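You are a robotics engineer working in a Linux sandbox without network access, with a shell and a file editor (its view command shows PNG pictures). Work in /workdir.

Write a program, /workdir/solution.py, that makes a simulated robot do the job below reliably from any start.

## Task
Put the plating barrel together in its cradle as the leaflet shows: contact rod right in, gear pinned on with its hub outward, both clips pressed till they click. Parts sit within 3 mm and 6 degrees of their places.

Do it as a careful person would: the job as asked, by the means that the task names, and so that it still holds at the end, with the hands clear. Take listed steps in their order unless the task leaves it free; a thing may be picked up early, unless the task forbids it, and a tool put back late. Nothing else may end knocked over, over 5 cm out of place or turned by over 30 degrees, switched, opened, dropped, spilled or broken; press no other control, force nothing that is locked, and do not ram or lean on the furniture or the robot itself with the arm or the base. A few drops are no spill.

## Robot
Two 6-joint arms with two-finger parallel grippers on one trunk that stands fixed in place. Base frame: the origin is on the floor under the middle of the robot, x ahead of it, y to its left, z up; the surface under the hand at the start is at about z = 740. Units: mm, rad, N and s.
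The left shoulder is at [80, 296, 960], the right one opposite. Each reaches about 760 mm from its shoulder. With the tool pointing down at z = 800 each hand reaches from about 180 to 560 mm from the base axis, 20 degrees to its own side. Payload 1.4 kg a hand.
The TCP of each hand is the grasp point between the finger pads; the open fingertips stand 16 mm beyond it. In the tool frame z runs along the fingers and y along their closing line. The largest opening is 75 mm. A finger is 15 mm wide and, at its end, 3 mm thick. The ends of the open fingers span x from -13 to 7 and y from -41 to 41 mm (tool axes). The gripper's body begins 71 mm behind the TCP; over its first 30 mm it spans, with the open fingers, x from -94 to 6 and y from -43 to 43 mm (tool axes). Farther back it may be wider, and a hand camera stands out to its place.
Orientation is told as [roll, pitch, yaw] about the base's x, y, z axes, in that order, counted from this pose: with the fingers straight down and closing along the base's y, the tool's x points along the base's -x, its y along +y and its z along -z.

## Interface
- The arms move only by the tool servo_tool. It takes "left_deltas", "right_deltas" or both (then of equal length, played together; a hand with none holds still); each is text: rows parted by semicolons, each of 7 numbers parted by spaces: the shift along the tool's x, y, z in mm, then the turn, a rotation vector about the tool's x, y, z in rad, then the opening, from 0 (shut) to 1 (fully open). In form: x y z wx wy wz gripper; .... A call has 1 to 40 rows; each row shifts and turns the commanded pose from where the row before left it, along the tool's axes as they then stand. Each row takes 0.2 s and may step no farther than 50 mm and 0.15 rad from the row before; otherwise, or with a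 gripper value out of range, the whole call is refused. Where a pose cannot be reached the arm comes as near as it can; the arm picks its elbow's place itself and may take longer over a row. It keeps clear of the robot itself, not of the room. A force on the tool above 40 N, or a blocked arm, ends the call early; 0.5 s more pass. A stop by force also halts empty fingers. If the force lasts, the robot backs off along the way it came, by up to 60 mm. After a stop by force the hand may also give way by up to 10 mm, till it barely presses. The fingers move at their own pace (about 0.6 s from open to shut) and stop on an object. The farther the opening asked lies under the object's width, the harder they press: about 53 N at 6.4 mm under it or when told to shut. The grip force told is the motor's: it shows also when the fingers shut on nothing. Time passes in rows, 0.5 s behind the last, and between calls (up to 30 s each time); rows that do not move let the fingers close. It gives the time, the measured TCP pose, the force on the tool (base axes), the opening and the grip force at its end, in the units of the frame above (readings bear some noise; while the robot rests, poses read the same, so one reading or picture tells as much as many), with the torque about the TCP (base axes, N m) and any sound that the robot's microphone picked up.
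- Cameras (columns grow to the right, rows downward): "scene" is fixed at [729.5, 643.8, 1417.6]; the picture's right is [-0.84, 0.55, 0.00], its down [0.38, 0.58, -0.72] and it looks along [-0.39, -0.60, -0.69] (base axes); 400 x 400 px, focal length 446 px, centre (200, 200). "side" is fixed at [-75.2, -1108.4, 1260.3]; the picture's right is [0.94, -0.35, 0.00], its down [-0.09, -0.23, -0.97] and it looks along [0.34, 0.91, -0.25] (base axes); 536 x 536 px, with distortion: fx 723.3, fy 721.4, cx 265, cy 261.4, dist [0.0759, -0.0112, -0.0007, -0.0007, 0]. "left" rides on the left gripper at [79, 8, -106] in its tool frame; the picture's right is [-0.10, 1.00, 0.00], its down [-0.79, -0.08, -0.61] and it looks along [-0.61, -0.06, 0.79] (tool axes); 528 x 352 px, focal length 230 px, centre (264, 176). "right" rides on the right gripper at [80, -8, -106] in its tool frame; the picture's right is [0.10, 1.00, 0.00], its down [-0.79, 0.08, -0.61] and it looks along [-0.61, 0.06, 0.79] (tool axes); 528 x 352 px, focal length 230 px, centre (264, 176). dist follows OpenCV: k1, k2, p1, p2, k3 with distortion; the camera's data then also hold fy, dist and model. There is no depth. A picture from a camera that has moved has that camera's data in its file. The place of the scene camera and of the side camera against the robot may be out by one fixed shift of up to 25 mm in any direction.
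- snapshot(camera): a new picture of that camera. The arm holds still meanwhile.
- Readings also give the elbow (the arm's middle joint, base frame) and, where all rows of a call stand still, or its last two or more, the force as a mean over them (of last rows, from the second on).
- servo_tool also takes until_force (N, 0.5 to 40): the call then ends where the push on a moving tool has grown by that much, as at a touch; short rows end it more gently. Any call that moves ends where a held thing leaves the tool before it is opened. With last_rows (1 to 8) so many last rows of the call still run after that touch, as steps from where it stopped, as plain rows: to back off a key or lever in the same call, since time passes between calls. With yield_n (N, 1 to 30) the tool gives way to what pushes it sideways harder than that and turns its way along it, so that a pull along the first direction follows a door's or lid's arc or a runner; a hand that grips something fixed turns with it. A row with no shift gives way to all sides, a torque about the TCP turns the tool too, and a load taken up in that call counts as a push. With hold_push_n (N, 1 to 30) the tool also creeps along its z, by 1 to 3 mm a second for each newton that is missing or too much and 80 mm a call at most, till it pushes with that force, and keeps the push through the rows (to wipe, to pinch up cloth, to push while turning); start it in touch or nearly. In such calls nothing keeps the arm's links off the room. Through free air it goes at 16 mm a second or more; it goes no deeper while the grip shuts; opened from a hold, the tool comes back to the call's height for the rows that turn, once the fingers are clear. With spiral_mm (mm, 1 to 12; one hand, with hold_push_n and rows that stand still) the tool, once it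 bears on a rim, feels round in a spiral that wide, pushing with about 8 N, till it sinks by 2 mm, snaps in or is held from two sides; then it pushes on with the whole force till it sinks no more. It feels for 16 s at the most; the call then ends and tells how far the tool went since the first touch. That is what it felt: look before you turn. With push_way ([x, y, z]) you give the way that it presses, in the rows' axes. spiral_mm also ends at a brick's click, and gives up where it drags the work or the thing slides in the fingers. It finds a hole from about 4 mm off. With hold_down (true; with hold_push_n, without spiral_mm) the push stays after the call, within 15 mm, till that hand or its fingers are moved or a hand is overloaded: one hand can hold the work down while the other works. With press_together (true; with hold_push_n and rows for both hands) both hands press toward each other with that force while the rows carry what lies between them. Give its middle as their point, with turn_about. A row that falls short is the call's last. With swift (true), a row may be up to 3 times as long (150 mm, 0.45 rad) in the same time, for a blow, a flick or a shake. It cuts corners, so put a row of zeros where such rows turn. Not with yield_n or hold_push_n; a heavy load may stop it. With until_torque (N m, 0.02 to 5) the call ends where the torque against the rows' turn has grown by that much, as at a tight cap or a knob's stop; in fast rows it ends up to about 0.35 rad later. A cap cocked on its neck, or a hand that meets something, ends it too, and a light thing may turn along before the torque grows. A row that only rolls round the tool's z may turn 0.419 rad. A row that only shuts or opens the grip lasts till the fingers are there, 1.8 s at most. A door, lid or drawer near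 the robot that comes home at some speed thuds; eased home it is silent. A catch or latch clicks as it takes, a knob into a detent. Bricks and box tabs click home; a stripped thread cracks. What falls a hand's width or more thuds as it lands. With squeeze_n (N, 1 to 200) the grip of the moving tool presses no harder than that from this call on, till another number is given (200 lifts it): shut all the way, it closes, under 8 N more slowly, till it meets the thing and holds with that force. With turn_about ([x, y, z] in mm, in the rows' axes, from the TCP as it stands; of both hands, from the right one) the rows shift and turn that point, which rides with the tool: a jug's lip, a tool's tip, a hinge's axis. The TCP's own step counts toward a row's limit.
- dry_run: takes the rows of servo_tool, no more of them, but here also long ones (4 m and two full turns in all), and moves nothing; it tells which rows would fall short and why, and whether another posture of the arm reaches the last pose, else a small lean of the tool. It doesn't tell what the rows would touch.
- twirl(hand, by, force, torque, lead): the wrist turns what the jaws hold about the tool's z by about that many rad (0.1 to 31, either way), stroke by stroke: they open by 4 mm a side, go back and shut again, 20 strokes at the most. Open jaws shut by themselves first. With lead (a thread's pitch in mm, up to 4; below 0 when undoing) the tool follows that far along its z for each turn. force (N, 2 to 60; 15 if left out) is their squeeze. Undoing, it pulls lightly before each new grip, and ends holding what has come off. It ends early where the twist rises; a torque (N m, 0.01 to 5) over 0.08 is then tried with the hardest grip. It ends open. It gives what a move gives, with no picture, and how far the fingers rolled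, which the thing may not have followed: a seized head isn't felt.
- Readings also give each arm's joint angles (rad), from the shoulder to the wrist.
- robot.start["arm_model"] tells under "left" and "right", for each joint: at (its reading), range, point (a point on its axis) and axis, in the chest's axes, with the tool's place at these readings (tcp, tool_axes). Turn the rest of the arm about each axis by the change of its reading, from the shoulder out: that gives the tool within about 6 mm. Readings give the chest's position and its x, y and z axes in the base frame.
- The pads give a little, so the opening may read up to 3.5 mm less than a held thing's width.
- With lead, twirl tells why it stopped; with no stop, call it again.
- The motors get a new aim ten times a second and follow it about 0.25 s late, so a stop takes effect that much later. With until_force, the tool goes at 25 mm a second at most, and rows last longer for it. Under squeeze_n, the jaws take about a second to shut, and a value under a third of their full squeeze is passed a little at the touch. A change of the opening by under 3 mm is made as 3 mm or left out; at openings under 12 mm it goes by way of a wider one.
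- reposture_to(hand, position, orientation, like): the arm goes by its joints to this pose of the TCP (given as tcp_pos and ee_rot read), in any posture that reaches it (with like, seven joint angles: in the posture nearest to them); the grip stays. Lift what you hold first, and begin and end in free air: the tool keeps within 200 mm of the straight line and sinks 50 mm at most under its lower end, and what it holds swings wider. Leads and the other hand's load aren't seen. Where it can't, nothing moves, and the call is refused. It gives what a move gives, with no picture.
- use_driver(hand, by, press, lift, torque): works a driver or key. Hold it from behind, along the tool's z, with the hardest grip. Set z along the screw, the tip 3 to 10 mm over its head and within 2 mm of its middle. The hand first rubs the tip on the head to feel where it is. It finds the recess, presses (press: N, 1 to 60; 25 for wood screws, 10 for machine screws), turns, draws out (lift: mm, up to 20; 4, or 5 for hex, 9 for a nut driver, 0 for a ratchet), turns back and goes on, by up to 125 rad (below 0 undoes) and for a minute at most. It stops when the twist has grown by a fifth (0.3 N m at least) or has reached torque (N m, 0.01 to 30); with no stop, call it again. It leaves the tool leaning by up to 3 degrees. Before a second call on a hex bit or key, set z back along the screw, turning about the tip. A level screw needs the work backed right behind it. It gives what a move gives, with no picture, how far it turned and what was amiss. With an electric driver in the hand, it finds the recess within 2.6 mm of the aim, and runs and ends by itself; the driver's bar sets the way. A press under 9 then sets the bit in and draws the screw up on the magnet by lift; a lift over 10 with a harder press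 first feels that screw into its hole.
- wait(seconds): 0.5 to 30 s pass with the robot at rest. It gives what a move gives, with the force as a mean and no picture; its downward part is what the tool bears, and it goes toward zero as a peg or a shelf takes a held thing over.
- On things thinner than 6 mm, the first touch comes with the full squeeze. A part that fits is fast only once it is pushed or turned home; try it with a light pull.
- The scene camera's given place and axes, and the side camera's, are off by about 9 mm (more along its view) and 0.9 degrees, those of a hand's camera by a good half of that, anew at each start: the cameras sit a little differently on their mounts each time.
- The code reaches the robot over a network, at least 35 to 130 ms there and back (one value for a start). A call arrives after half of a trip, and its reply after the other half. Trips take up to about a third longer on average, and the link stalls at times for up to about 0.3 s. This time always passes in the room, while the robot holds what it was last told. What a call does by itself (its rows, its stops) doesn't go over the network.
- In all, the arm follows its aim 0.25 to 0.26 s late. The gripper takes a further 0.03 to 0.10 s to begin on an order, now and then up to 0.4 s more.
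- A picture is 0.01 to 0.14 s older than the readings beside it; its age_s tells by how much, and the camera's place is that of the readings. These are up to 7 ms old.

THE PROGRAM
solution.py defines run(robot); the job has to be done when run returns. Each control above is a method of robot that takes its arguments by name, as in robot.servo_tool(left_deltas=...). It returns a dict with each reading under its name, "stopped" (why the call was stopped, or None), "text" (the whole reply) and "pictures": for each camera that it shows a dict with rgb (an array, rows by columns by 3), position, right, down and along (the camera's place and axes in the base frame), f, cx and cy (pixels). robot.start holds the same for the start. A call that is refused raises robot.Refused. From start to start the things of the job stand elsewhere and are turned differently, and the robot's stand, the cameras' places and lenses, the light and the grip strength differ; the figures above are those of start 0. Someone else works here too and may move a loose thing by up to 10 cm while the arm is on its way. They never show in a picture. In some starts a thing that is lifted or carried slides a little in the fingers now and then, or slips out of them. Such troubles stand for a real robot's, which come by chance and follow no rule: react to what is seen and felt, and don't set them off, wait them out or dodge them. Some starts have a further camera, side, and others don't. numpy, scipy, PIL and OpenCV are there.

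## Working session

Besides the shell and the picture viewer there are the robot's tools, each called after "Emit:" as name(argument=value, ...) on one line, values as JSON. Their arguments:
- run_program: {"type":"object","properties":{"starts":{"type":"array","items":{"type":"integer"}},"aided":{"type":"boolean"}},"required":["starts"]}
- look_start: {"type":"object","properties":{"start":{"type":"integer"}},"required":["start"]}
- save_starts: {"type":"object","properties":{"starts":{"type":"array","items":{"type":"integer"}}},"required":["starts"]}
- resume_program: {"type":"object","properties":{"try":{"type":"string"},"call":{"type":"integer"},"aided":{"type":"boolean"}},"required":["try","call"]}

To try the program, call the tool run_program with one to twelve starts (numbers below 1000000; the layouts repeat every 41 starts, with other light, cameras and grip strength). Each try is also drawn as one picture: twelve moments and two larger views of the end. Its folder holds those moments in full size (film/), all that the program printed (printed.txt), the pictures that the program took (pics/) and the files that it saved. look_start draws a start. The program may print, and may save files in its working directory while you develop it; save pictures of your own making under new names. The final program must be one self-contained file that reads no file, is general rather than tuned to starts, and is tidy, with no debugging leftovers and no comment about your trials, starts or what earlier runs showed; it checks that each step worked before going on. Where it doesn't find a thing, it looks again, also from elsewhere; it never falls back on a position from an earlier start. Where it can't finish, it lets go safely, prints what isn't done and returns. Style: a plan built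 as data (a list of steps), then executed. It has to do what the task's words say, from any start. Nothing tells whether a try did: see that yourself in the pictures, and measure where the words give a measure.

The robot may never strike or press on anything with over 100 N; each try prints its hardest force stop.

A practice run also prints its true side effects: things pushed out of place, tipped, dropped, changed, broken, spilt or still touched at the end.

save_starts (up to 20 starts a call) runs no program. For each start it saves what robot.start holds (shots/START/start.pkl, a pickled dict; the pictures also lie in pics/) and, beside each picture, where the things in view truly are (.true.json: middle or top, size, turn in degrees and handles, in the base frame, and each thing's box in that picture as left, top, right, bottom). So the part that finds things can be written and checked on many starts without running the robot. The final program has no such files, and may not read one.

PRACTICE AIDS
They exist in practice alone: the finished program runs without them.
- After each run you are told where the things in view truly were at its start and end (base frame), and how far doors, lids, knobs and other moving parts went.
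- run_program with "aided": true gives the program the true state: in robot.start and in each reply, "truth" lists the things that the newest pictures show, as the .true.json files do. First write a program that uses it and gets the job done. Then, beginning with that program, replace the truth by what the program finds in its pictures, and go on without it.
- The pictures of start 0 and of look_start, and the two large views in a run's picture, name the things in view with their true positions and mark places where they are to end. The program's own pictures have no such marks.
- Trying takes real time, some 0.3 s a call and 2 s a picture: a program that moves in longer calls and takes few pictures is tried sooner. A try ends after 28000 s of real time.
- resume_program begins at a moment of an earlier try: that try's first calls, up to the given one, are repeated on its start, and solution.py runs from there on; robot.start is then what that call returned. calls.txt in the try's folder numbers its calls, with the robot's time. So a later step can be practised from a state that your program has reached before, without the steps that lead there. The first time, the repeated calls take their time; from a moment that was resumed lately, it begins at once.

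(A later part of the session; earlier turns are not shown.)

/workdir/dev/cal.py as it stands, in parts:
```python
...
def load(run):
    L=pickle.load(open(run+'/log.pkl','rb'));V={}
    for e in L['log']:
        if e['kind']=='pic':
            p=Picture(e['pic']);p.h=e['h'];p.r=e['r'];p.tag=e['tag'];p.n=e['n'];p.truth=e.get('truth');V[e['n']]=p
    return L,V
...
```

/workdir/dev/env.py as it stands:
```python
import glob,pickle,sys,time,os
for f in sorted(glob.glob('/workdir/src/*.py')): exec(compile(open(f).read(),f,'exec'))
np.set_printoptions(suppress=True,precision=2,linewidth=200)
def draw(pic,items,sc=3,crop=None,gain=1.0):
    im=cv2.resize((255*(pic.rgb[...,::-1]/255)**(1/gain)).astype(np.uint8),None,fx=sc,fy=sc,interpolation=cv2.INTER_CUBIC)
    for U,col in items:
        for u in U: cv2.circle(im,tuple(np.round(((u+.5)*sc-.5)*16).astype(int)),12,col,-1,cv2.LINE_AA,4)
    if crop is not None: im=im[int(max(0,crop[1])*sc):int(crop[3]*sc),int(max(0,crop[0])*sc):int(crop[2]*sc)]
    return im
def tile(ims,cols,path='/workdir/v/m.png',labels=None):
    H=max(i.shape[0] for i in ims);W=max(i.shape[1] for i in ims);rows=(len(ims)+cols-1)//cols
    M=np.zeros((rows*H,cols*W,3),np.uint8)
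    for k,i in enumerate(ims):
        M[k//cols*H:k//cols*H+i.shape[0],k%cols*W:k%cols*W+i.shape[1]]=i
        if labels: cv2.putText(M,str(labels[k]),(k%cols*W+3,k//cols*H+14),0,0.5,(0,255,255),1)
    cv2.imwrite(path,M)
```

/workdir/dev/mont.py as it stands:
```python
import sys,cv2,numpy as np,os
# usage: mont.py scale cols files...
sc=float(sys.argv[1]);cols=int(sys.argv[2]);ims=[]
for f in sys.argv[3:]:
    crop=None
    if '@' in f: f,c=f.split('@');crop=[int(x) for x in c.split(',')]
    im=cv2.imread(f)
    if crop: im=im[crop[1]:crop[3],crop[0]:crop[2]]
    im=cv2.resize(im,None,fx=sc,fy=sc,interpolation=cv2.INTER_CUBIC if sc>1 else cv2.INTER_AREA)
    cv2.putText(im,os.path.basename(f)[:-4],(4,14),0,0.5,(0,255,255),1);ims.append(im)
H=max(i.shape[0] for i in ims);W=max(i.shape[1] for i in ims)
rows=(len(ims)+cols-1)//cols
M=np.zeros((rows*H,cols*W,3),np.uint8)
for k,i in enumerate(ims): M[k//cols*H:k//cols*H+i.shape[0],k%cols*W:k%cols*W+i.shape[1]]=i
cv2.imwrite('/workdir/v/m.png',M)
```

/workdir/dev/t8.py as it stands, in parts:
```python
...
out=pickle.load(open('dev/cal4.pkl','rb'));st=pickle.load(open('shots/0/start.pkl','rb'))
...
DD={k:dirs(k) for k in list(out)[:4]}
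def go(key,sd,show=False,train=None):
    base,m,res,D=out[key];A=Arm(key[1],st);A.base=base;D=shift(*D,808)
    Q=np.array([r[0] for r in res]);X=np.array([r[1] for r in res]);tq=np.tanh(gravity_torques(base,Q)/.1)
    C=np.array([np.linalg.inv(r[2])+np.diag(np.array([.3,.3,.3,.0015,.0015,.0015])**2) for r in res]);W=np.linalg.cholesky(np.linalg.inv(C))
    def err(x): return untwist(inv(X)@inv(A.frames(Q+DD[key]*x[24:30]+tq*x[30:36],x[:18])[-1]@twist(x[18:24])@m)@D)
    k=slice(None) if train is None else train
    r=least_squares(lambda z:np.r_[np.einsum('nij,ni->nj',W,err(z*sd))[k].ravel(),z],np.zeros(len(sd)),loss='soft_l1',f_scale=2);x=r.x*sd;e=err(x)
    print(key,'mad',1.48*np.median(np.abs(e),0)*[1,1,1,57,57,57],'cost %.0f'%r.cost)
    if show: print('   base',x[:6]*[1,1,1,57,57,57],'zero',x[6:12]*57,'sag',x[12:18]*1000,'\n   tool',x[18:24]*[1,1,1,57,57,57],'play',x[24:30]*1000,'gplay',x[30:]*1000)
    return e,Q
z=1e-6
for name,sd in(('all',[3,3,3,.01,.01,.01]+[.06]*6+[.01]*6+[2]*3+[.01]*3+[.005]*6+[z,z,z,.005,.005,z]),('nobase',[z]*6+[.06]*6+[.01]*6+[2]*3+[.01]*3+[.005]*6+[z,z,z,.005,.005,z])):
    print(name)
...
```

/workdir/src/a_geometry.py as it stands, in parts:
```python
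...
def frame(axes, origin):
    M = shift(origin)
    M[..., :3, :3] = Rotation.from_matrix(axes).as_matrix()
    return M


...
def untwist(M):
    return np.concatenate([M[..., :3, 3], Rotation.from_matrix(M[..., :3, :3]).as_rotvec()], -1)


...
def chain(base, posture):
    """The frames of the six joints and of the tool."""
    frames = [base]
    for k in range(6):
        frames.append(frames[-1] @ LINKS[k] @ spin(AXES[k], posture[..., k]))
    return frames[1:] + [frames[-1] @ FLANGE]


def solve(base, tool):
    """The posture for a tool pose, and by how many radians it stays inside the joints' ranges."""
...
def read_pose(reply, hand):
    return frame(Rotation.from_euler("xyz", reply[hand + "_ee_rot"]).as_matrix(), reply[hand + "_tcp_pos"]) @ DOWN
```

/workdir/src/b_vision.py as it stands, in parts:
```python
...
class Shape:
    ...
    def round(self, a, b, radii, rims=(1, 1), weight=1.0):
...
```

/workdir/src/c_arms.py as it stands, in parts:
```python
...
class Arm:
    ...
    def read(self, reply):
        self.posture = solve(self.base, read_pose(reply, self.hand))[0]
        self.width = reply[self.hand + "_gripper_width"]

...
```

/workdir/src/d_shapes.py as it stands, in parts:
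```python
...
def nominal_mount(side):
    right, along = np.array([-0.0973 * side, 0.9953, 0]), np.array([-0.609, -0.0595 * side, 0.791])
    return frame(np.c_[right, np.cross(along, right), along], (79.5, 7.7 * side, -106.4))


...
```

```bash
cd /workdir; python - <<'EOF'
s=open('dev/t8.py').read()
s=s.replace("def go(key","""def cam(p): return frame(np.c_[p['right'],p['down'],p['along']],p['position'])
def picq(key):
    L=pickle.load(open(f'runs/{key[0]}/log.pkl','rb'));h=key[1];M=inv(read_pose(L['start'],h))@cam(L['start']['pictures'][h])
    print(untwist(inv(nominal_mount(1 if h=='left' else -1))@M)*[1,1,1,57,57,57])
    E=[e for e in L['log'] if e['h']==h and e['kind']=='pic'][1:]
    Q=np.array([solve(out[key][0],cam(e['pic'])@inv(M))[0] for e in E]);print((Q-[e['posture'] for e in E]).std(0)*1000,[e['pic']['age_s'] for e in E[:5]],[(t['centre'],t['yaw']) for e in E[::6] for t in e['truth'] if t['name']=='barrel drum']);return Q
QQ={k:picq(k) for k in DD}
def go(key""").replace("Q=np.array([r[0] for r in res])","Q=QQ[key]")
s=s.replace(",('nobase',[z]*6+[.06]*6+[.01]*6+[2]*3+[.01]*3+[.005]*6+[z,z,z,.005,.005,z])):",",):")
s+="print(np.c_[e*[1,1,1,57,57,57],Q,DD[key]])"
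open('dev/t8.py','w').write(s)
EOF
python dev/t8.py
```

```text
[-0.01  0.06 -0.11  0.04 -0.06  0.04]
[0.83 1.79 3.13 4.83 5.52 4.83] [0.023, 0.042, 0.041, 0.027, 0.035] [([495.0, 87.0, 814.0], -90.0), ([495.0, 87.0, 814.0], -90.0), ([495.0, 87.0, 814.0], -90.0), ([495.0, 87.0, 814.0], -90.0)]
[-0.52 -0.07 -1.83 -0.02 -0.09  0.01]
[2.61 3.79 7.47 6.26 3.5  4.39] [0.046, 0.054, 0.038, 0.054, 0.042] [([495.0, 87.0, 814.0], -90.0), ([495.0, 87.0, 814.0], -90.0), ([495.0, 87.0, 814.0], -90.0), ([495.0, 87.0, 814.0], -90.0)]
[ 0.11  0.21  0.01 -0.06 -0.05  0.02]
[1.68 1.47 2.08 6.37 7.09 6.5 ] [0.034, 0.053, 0.053, 0.028, 0.036] [([445.0, 137.0, 814.0], -90.0), ([445.0, 137.0, 814.0], -90.0), ([445.0, 137.0, 814.0], -90.0), ([445.0, 137.0, 814.0], -90.0)]
[-0.88  1.24 -0.81 -0.08  0.06  0.02]
[ 1.57  4.59  9.14 10.12  5.89  4.67] [0.037, 0.046, 0.03, 0.038, 0.048] [([445.0, 137.0, 814.0], -90.0), ([445.0, 137.0, 814.0], -90.0), ([445.0, 137.0, 814.0], -90.0), ([445.0, 137.0, 814.0], -90.0)]
all
('007_start0', 'left') mad [0.76 1.02 0.37 0.18 0.1  0.2 ] cost 147
   base [-4.4  -1.69 -0.66 -0.33 -1.03 -0.01] zero [-0.46  0.94  0.22 -1.24  2.03  0.33] sag [ 0.    0.1  -0.74  3.16 -4.29  0.  ] 
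   tool [ 1.63 -0.31 -2.47  0.41 -0.17  0.01] play [ 1.08  0.19  1.46 -0.88 -2.99 -1.85] gplay [ 0.   -0.   -0.    2.37  6.4   0.  ]
('008_start0', 'right') mad [0.71 1.18 0.5  0.2  0.22 0.36] cost 220
   base [ 6.61  0.28 -2.39 -0.05 -0.67  0.  ] zero [ 0.15  0.98 -0.72  1.73 -0.3   2.24] sag [-0.    0.33 -0.52 10.33  4.37 -0.  ] 
   tool [ 3.76 -0.62 -2.12 -0.45 -0.19 -0.02] play [ 0.81 -0.42  1.71 -2.16 -2.91 -3.79] gplay [-0.   -0.   -0.    0.31  2.23  0.  ]
('007_start22', 'left') mad [0.52 0.9  0.57 0.26 0.19 0.18] cost 109
   base [-5.58 -0.54  1.27 -0.21 -0.78  0.  ] zero [ 0.12  0.44  0.16 -1.88  0.09 -0.25] sag [ 0.    0.31  0.99 -1.99 -1.35  0.  ] 
   tool [ 1.16 -0.54 -2.09  0.52 -0.18  0.04] play [ 0.23 -0.35  0.54 -2.55 -3.45 -3.44] gplay [ 0.   -0.    0.    4.34  6.26  0.  ]
('008_start22', 'right') mad [1.33 0.94 0.66 0.25 0.13 0.19] cost 224
   base [-2.88 -1.83  1.8   0.1  -0.63  0.01] zero [ 0.19  0.98 -0.38 -0.84  0.08  1.33] sag [  0.    -0.26   1.01   5.1  -21.35   0.  ] 
   tool [ 1.25 -0.3  -0.98 -0.47 -0.11 -0.02] play [ 0.85 -0.22  1.37 -2.   -5.13 -3.23] gplay [-0.    0.   -0.   -0.08  7.82  0.  ]
[[-0.51  0.59 -0.06  0.12 -0.23 -0.02  0.5   0.55 -0.16 -1.03  0.58 -0.6   1.    1.   -1.   -1.    1.   -1.  ]
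 [-0.92  1.34 -0.35  0.17  0.19  0.36  0.84  0.76 -0.54 -0.81  0.18 -0.53  1.    1.   -1.    1.   -1.    1.  ]
 [ 1.1  -1.07  0.06 -0.02  0.05 -0.05  0.89  0.51 -0.16 -1.08  0.06 -0.68  1.   -1.    1.   -1.   -1.   -1.  ]
 [-0.33 -0.22  0.41 -0.17 -0.02 -0.13  0.8   0.21  0.34 -1.37 -0.   -0.75 -1.   -1.    1.   -1.   -1.   -1.  ]
 [-1.03  0.37  0.17 -0.15  0.09 -0.4   1.15  0.66 -0.32 -1.   -0.43 -0.14  1.    1.   -1.    1.   -1.    1.  ]
 [-1.42 -0.19  0.56 -0.48 -0.14  0.13  0.95  0.85 -0.78 -0.53 -0.16  0.33 -1.    1.   -1.    1.   -1.    1.  ]
 [ 0.88 -0.81 -0.24  0.05  0.02 -0.1   0.63  0.65 -0.36 -0.78  0.43  0.51 -1.   -1.    1.   -1.    1.    1.  ]
 [ 0.72  1.45  0.99  0.35 -0.04  0.02  0.73  0.43  0.13 -1.11  0.56  0.81  1.   -1.    1.   -1.    1.    1.  ]
 [-0.77 -0.55  0.63 -0.55 -0.02 -0.04  1.    0.49 -0.13 -0.96 -0.01  1.14  1.    1.   -1.    1.   -1.    1.  ]
 [ 0.72 -2.09 -0.83 -0.34  0.09 -0.48  1.02  0.26  0.36 -1.3  -0.15  1.12  1.   -1.    1.   -1.   -1.   -1.  ]
 [ 0.14  0.52 -0.14 -0.02  0.16 -0.21  1.25  0.45  0.24 -1.4  -0.67  0.23  1.    1.   -1.   -1.   -1.   -1.  ]
 [ 1.54 -0.47  0.06  0.21 -0.02 -0.09  0.57  0.96 -0.9  -0.19  0.61  1.12 -0.95  1.   -0.22  0.39 -0.17  1.  ]
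 [ 1.98 -1.11  0.07 -0.26 -0.12 -0.35  0.95  0.72 -0.48 -0.65 -0.44 -1.28  1.   -1.    1.   -1.   -1.   -1.  ]
 [-3.89  3.93  2.55 -0.01 -3.67  0.13  0.89  0.93 -0.92 -0.19 -0.32 -1.57 -1.    1.   -1.    1.    1.   -1.  ]
 [ 0.5  -1.13  0.48 -0.08 -0.13 -0.22  0.72  0.62 -0.44 -0.42  0.03 -1.6  -1.   -1.    1.   -1.    1.   -1.  ]
 [-2.39 -0.01 -0.7  -0.21  0.26  0.47  0.92  0.41  0.03 -0.72 -0.13 -1.84  1.   -1.    1.   -1.   -1.   -1.  ]
 [-0.06  0.31  1.27  0.43 -0.32 -0.02  0.56  0.4   0.04 -0.89  0.24 -1.95 -1.   -1.    1.   -1.    1.   -1.  ]
 [-0.1   0.76 -0.62  0.26  0.05  0.02  0.45  1.03 -0.92 -0.29  0.56 -1.35 -1.    1.   -1.    1.    1.    1.  ]
 [-1.17  0.49  1.03 -0.09 -0.06 -0.14  1.1   0.34  0.25 -1.38 -0.75 -1.86  1.    1.    0.08 -0.47 -1.   -0.74]
 [ 1.24 -0.67 -0.01  0.    0.03  0.06  1.18  0.69 -0.29 -0.67 -0.77 -1.86  1.    1.   -1.    1.   -1.    0.74]]
```

```bash
cd /workdir; python dev/mont.py 3.2 3 d5/018.png@10,10,180,170 d5/034.png@200,50,370,210 d5/038.png@200,50,370,210 d5/054.png@190,50,360,210 d5/058.png@180,80,350,240 d5/042.png@190,100,360,260 d5/046.png@170,60,360,220 d5/007.png@190,50,360,210 d5/003.png@170,20,340,180
```

```text
(no output)
```

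View /workdir/v/m.png

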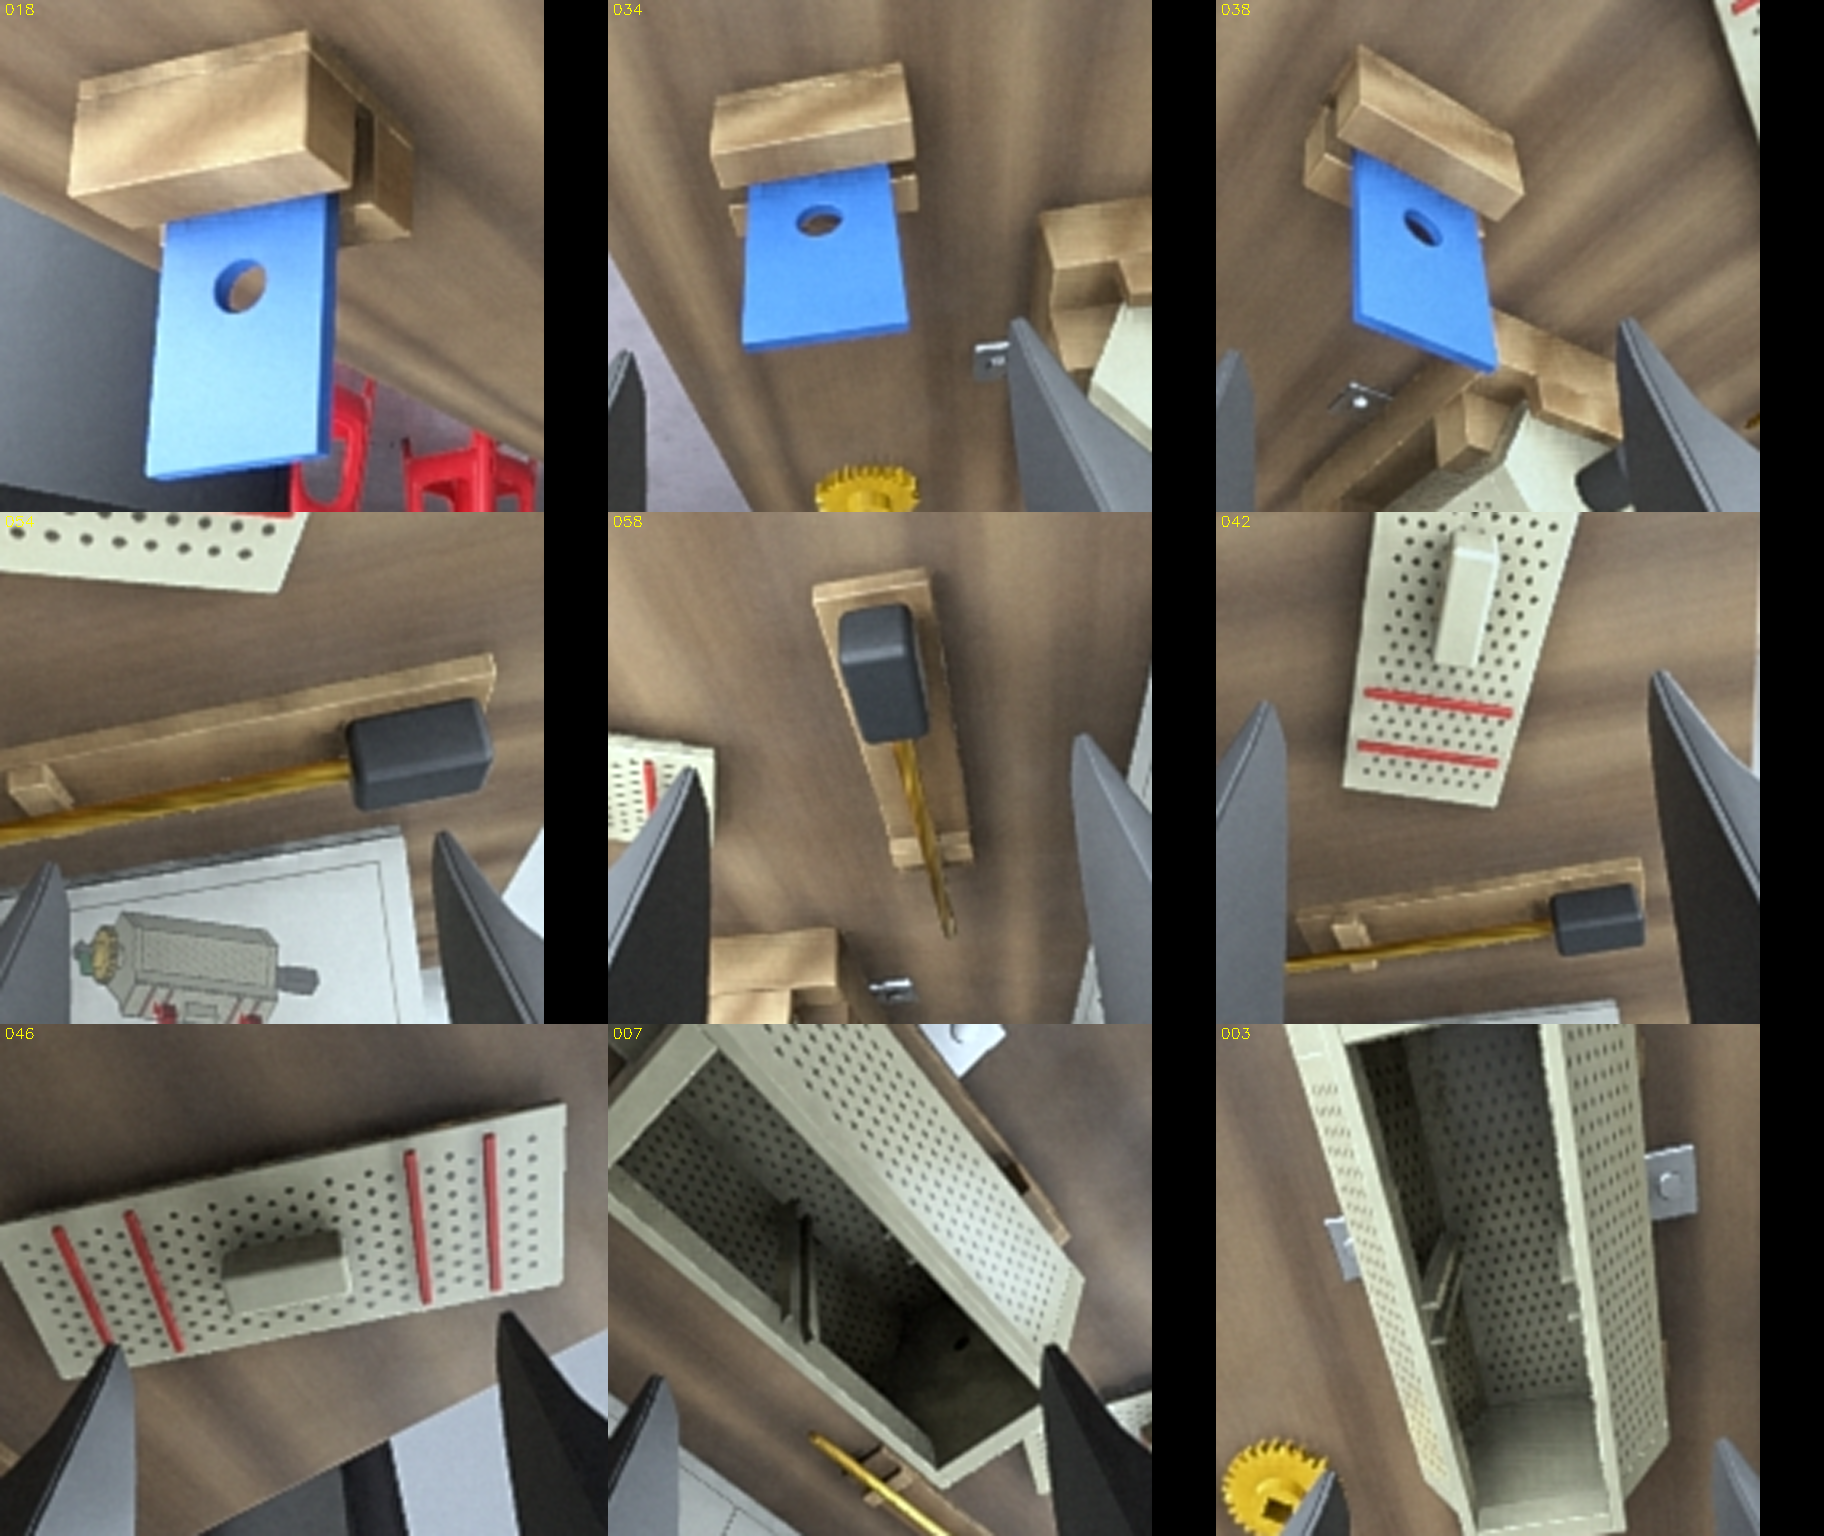

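```bash
cd /workdir; cat > dev/t9.py <<'EOF'
exec(open('/workdir/dev/env.py').read())
def jacobian(base,q):
    F=chain(base,q);ax=np.array([F[k][:3,AXES[k]] for k in range(6)]);at=np.array([F[k][:3,3] for k in range(6)])
    return np.c_[np.cross(ax,F[-1][:3,3]-at)/1000,ax]
for run,h,tags in(('008_start22','left',('stair','rest','ramp','back')),('008_start22','right',('',)),('008_start0','right',('',))):
    L=pickle.load(open(f'runs/{run}/log.pkl','rb'));A=Arm(h,L['start']);E=[e for e in L['log'] if e['kind']=='move' and e['h']==h and e['tag'] in tags]
    tau=np.array([jacobian(A.base,e['posture'])@np.r_[e['r'][h+'_force'],e['r'][h+'_torque']] for e in E]);lag=np.array([e['posture']-e['told'] for e in E])
    print(run,h,np.array([np.polyfit(lag[:,k],tau[:,k],1)[0] for k in range(6)]),np.array([np.corrcoef(lag[:,k],tau[:,k])[0,1] for k in range(6)]),tau.std(0),lag.std(0)*1000)
    if h=='left':
        for e,t,l in list(zip(E,tau,lag))[4:46:1]: print('%4.0f'%((e['told']-E[0]['told'])[0]*1000),' '.join('%5.2f'%x for x in t),'|',' '.join('%3.0f'%x for x in l*1000))
EOF
python dev/t9.py
python - <<'EOF'
import cv2,numpy as np
o=[]
for s in range(40):
    r=[]
    for h in('left','right'):
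        im=cv2.imread(f'/workdir/shots/{s}/pics/000_{h}.png',0).astype(np.float32)
        g=lambda s_:np.percentile(np.hypot(*np.gradient(cv2.GaussianBlur(im,(0,0),s_))),99.5)
        r.append(g(.3)/g(2))
    o.append((s,round(float(r[0]),1),round(float(r[1]),1)))
print(o)
EOF
```

```text
008_start22 left [23.57 88.87 -5.55 -4.64 12.3   3.67] [ 0.2   0.82 -0.04 -0.19  0.77  0.59] [0.24 0.55 0.48 0.26 0.15 0.06] [ 2.1   5.09  3.23 10.68  9.35  9.22]
   5 -0.25 -0.60 -0.20  0.14 -0.16 -0.04 |   2  -7   1 -10 -14 -12
  10 -0.11 -0.56 -0.41 -0.08 -0.11 -0.03 |   3  -6  -1 -11 -12 -14
  15 -0.08 -0.63 -0.60 -0.20 -0.13  0.02 |   1  -5   2 -11 -11 -11
  20 -0.26 -0.15  0.38  0.36 -0.14 -0.07 |   1  -3  -2 -10 -13  -9
  25  0.20 -0.71 -0.67 -0.22  0.01  0.02 |  -2  -4  -3  -9  -8  -6
  30 -0.15 -0.51 -0.51 -0.20 -0.13 -0.02 |   3  -8   3 -11 -12  -9
  35 -0.29  0.06  0.56  0.44 -0.10 -0.10 |   2  -7   2 -12 -11 -13
  40 -0.28  0.07  0.68  0.50 -0.10 -0.13 |   3   0  -5  -5 -14 -11
  35 -0.03  0.96  0.82  0.16  0.03 -0.07 |   1   3   1  -1  -4  -4
  30  0.44  0.58  0.40  0.06  0.25 -0.01 |   6   4   2   3  -3  -1
  25  0.02  0.22  0.05 -0.04  0.06  0.01 |   5   4   5   5   1   4
  20  0.31  0.13 -0.59 -0.56  0.16  0.12 |   4   3   1  11   5   7
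  15  0.01  0.78  0.28 -0.15  0.05  0.10 |   2   4   5  11  10   9
  10  0.37  0.26 -0.35 -0.43  0.22  0.08 |   5   3   9   5   1   5
   5  0.11  0.79  0.50  0.04  0.16  0.01 |   2   7   0  10   6  10
   0  0.13  1.01  0.60  0.01  0.18  0.05 |   3   9  -3  14   9   6
  -5  0.27  0.15 -0.14 -0.14  0.11  0.05 |   3   5  -0   9   6   7
 -10  0.06  0.80  0.59  0.11  0.09  0.01 |  -0   3   5   8  12   9
 -15 -0.12  0.70  0.19 -0.17  0.03  0.03 |   2   4   2  12   5   6
 -20  0.28  0.83  0.53  0.06  0.20  0.02 |  -0   3   6  12   9  12
 -25  0.49  0.85  0.34 -0.12  0.31  0.03 |   1   1   8   7  11   9
 -30  0.04  1.08  0.95  0.28  0.11 -0.01 |   3   2   4   9   5   7
 -25 -0.16 -0.59 -0.93 -0.48 -0.11  0.11 |   0  -2  -3   4   1   0
 -20 -0.08  0.23  0.45  0.29 -0.01 -0.07 |  -1  -5   6   1  -2  -3
 -15 -0.30  0.03  0.24  0.20 -0.13 -0.07 |   2  -7   6  -5  -7  -9
 -10 -0.43 -0.35 -0.03  0.15 -0.21 -0.01 |   2  -6   2 -10 -12 -13
  -5  0.03 -0.29 -0.21 -0.07 -0.04 -0.01 |   5  -3  -0 -12 -15 -14
   0 -0.23 -0.41  0.03  0.21 -0.14 -0.11 |   4  -6   3 -14 -14 -10
   5  0.09 -0.20 -0.30 -0.18  0.03 -0.01 |   2  -7   6 -17 -10 -14
  10 -0.12  0.50  1.26  0.79 -0.03 -0.16 |   3  -2   0 -11 -14 -13
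  15  0.06 -0.36 -0.55 -0.33  0.02 -0.00 |  -1  -3   5 -12  -7 -10
  20 -0.71  0.13  0.98  0.74 -0.33 -0.11 |   3  -0  -1 -11 -11 -14
  25 -0.03 -0.52 -0.24  0.03 -0.06 -0.04 |   3  -3  -2  -8 -14 -11
  30 -0.16  0.03  0.46  0.36 -0.11 -0.10 |  -2  -5  -0 -10  -8  -9
  30 -0.25 -0.24  0.14  0.23 -0.16 -0.05 |  -2  -5  -1  -8  -8  -9
  30 -0.27 -0.31  0.23  0.33 -0.17 -0.09 |  -2  -5  -0  -9  -8  -9
  30  0.02 -0.10  0.20  0.18 -0.02 -0.08 |  -1  -5  -0  -9  -8  -9
  30 -0.07 -0.17  0.37  0.37 -0.11 -0.04 |  -1  -5   0  -9  -8  -9
  90 -0.24 -0.67 -0.40  0.00 -0.20 -0.05 |   0 -10   0  -7 -13 -13
  90 -0.18 -0.45 -0.31 -0.02 -0.16  0.01 |   1 -10   1  -4 -13  -9
  90 -0.42 -0.32 -0.36 -0.16 -0.27 -0.00 |   1 -11   2  -5 -13  -9
  90 -0.30 -0.31 -0.13  0.07 -0.20 -0.01 |   1 -11   2  -5 -13  -9
008_start22 right [ 66.93   5.29  18.1  -23.94   1.29  -1.07] [ 0.33  0.1   0.24 -0.75  0.13 -0.16] [0.55 0.63 1.23 0.97 0.21 0.14] [ 2.76 11.92 16.34 30.23 20.74 20.6 ]
008_start0 right [  3.19 -37.21  86.29 -32.37   0.97   0.69] [ 0.01 -0.6   0.44 -0.74  0.1   0.09] [0.66 0.46 1.32 1.09 0.2  0.15] [ 2.63  7.41  6.69 24.95 21.5  18.97]
[(0, 2.5, 3.4), (1, 1.8, 3.4), (2, 2.6, 2.6), (3, 2.5, 2.1), (4, 2.2, 2.6), (5, 2.0, 2.6), (6, 2.4, 3.3), (7, 2.6, 2.8), (8, 3.3, 3.0), (9, 2.3, 2.0), (10, 2.7, 2.8), (11, 2.6, 2.1), (12, 2.2, 2.9), (13, 2.6, 3.5), (14, 1.7, 2.6), (15, 2.6, 3.5), (16, 2.5, 2.2), (17, 2.5, 2.5), (18, 2.6, 3.0), (19, 2.9, 2.1), (20, 3.1, 2.9), (21, 3.1, 2.1), (22, 2.3, 2.4), (23, 2.0, 3.1), (24, 2.0, 2.9), (25, 2.7, 2.8), (26, 3.0, 3.1), (27, 3.2, 2.7), (28, 2.5, 2.3), (29, 2.3, 2.7), (30, 2.5, 2.5), (31, 2.0, 2.8), (32, 2.3, 3.7), (33, 2.9, 1.9), (34, 3.0, 3.6), (35, 3.1, 3.1), (36, 2.1, 3.1), (37, 2.7, 2.1), (38, 2.8, 2.4), (39, 3.2, 2.7)]
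```

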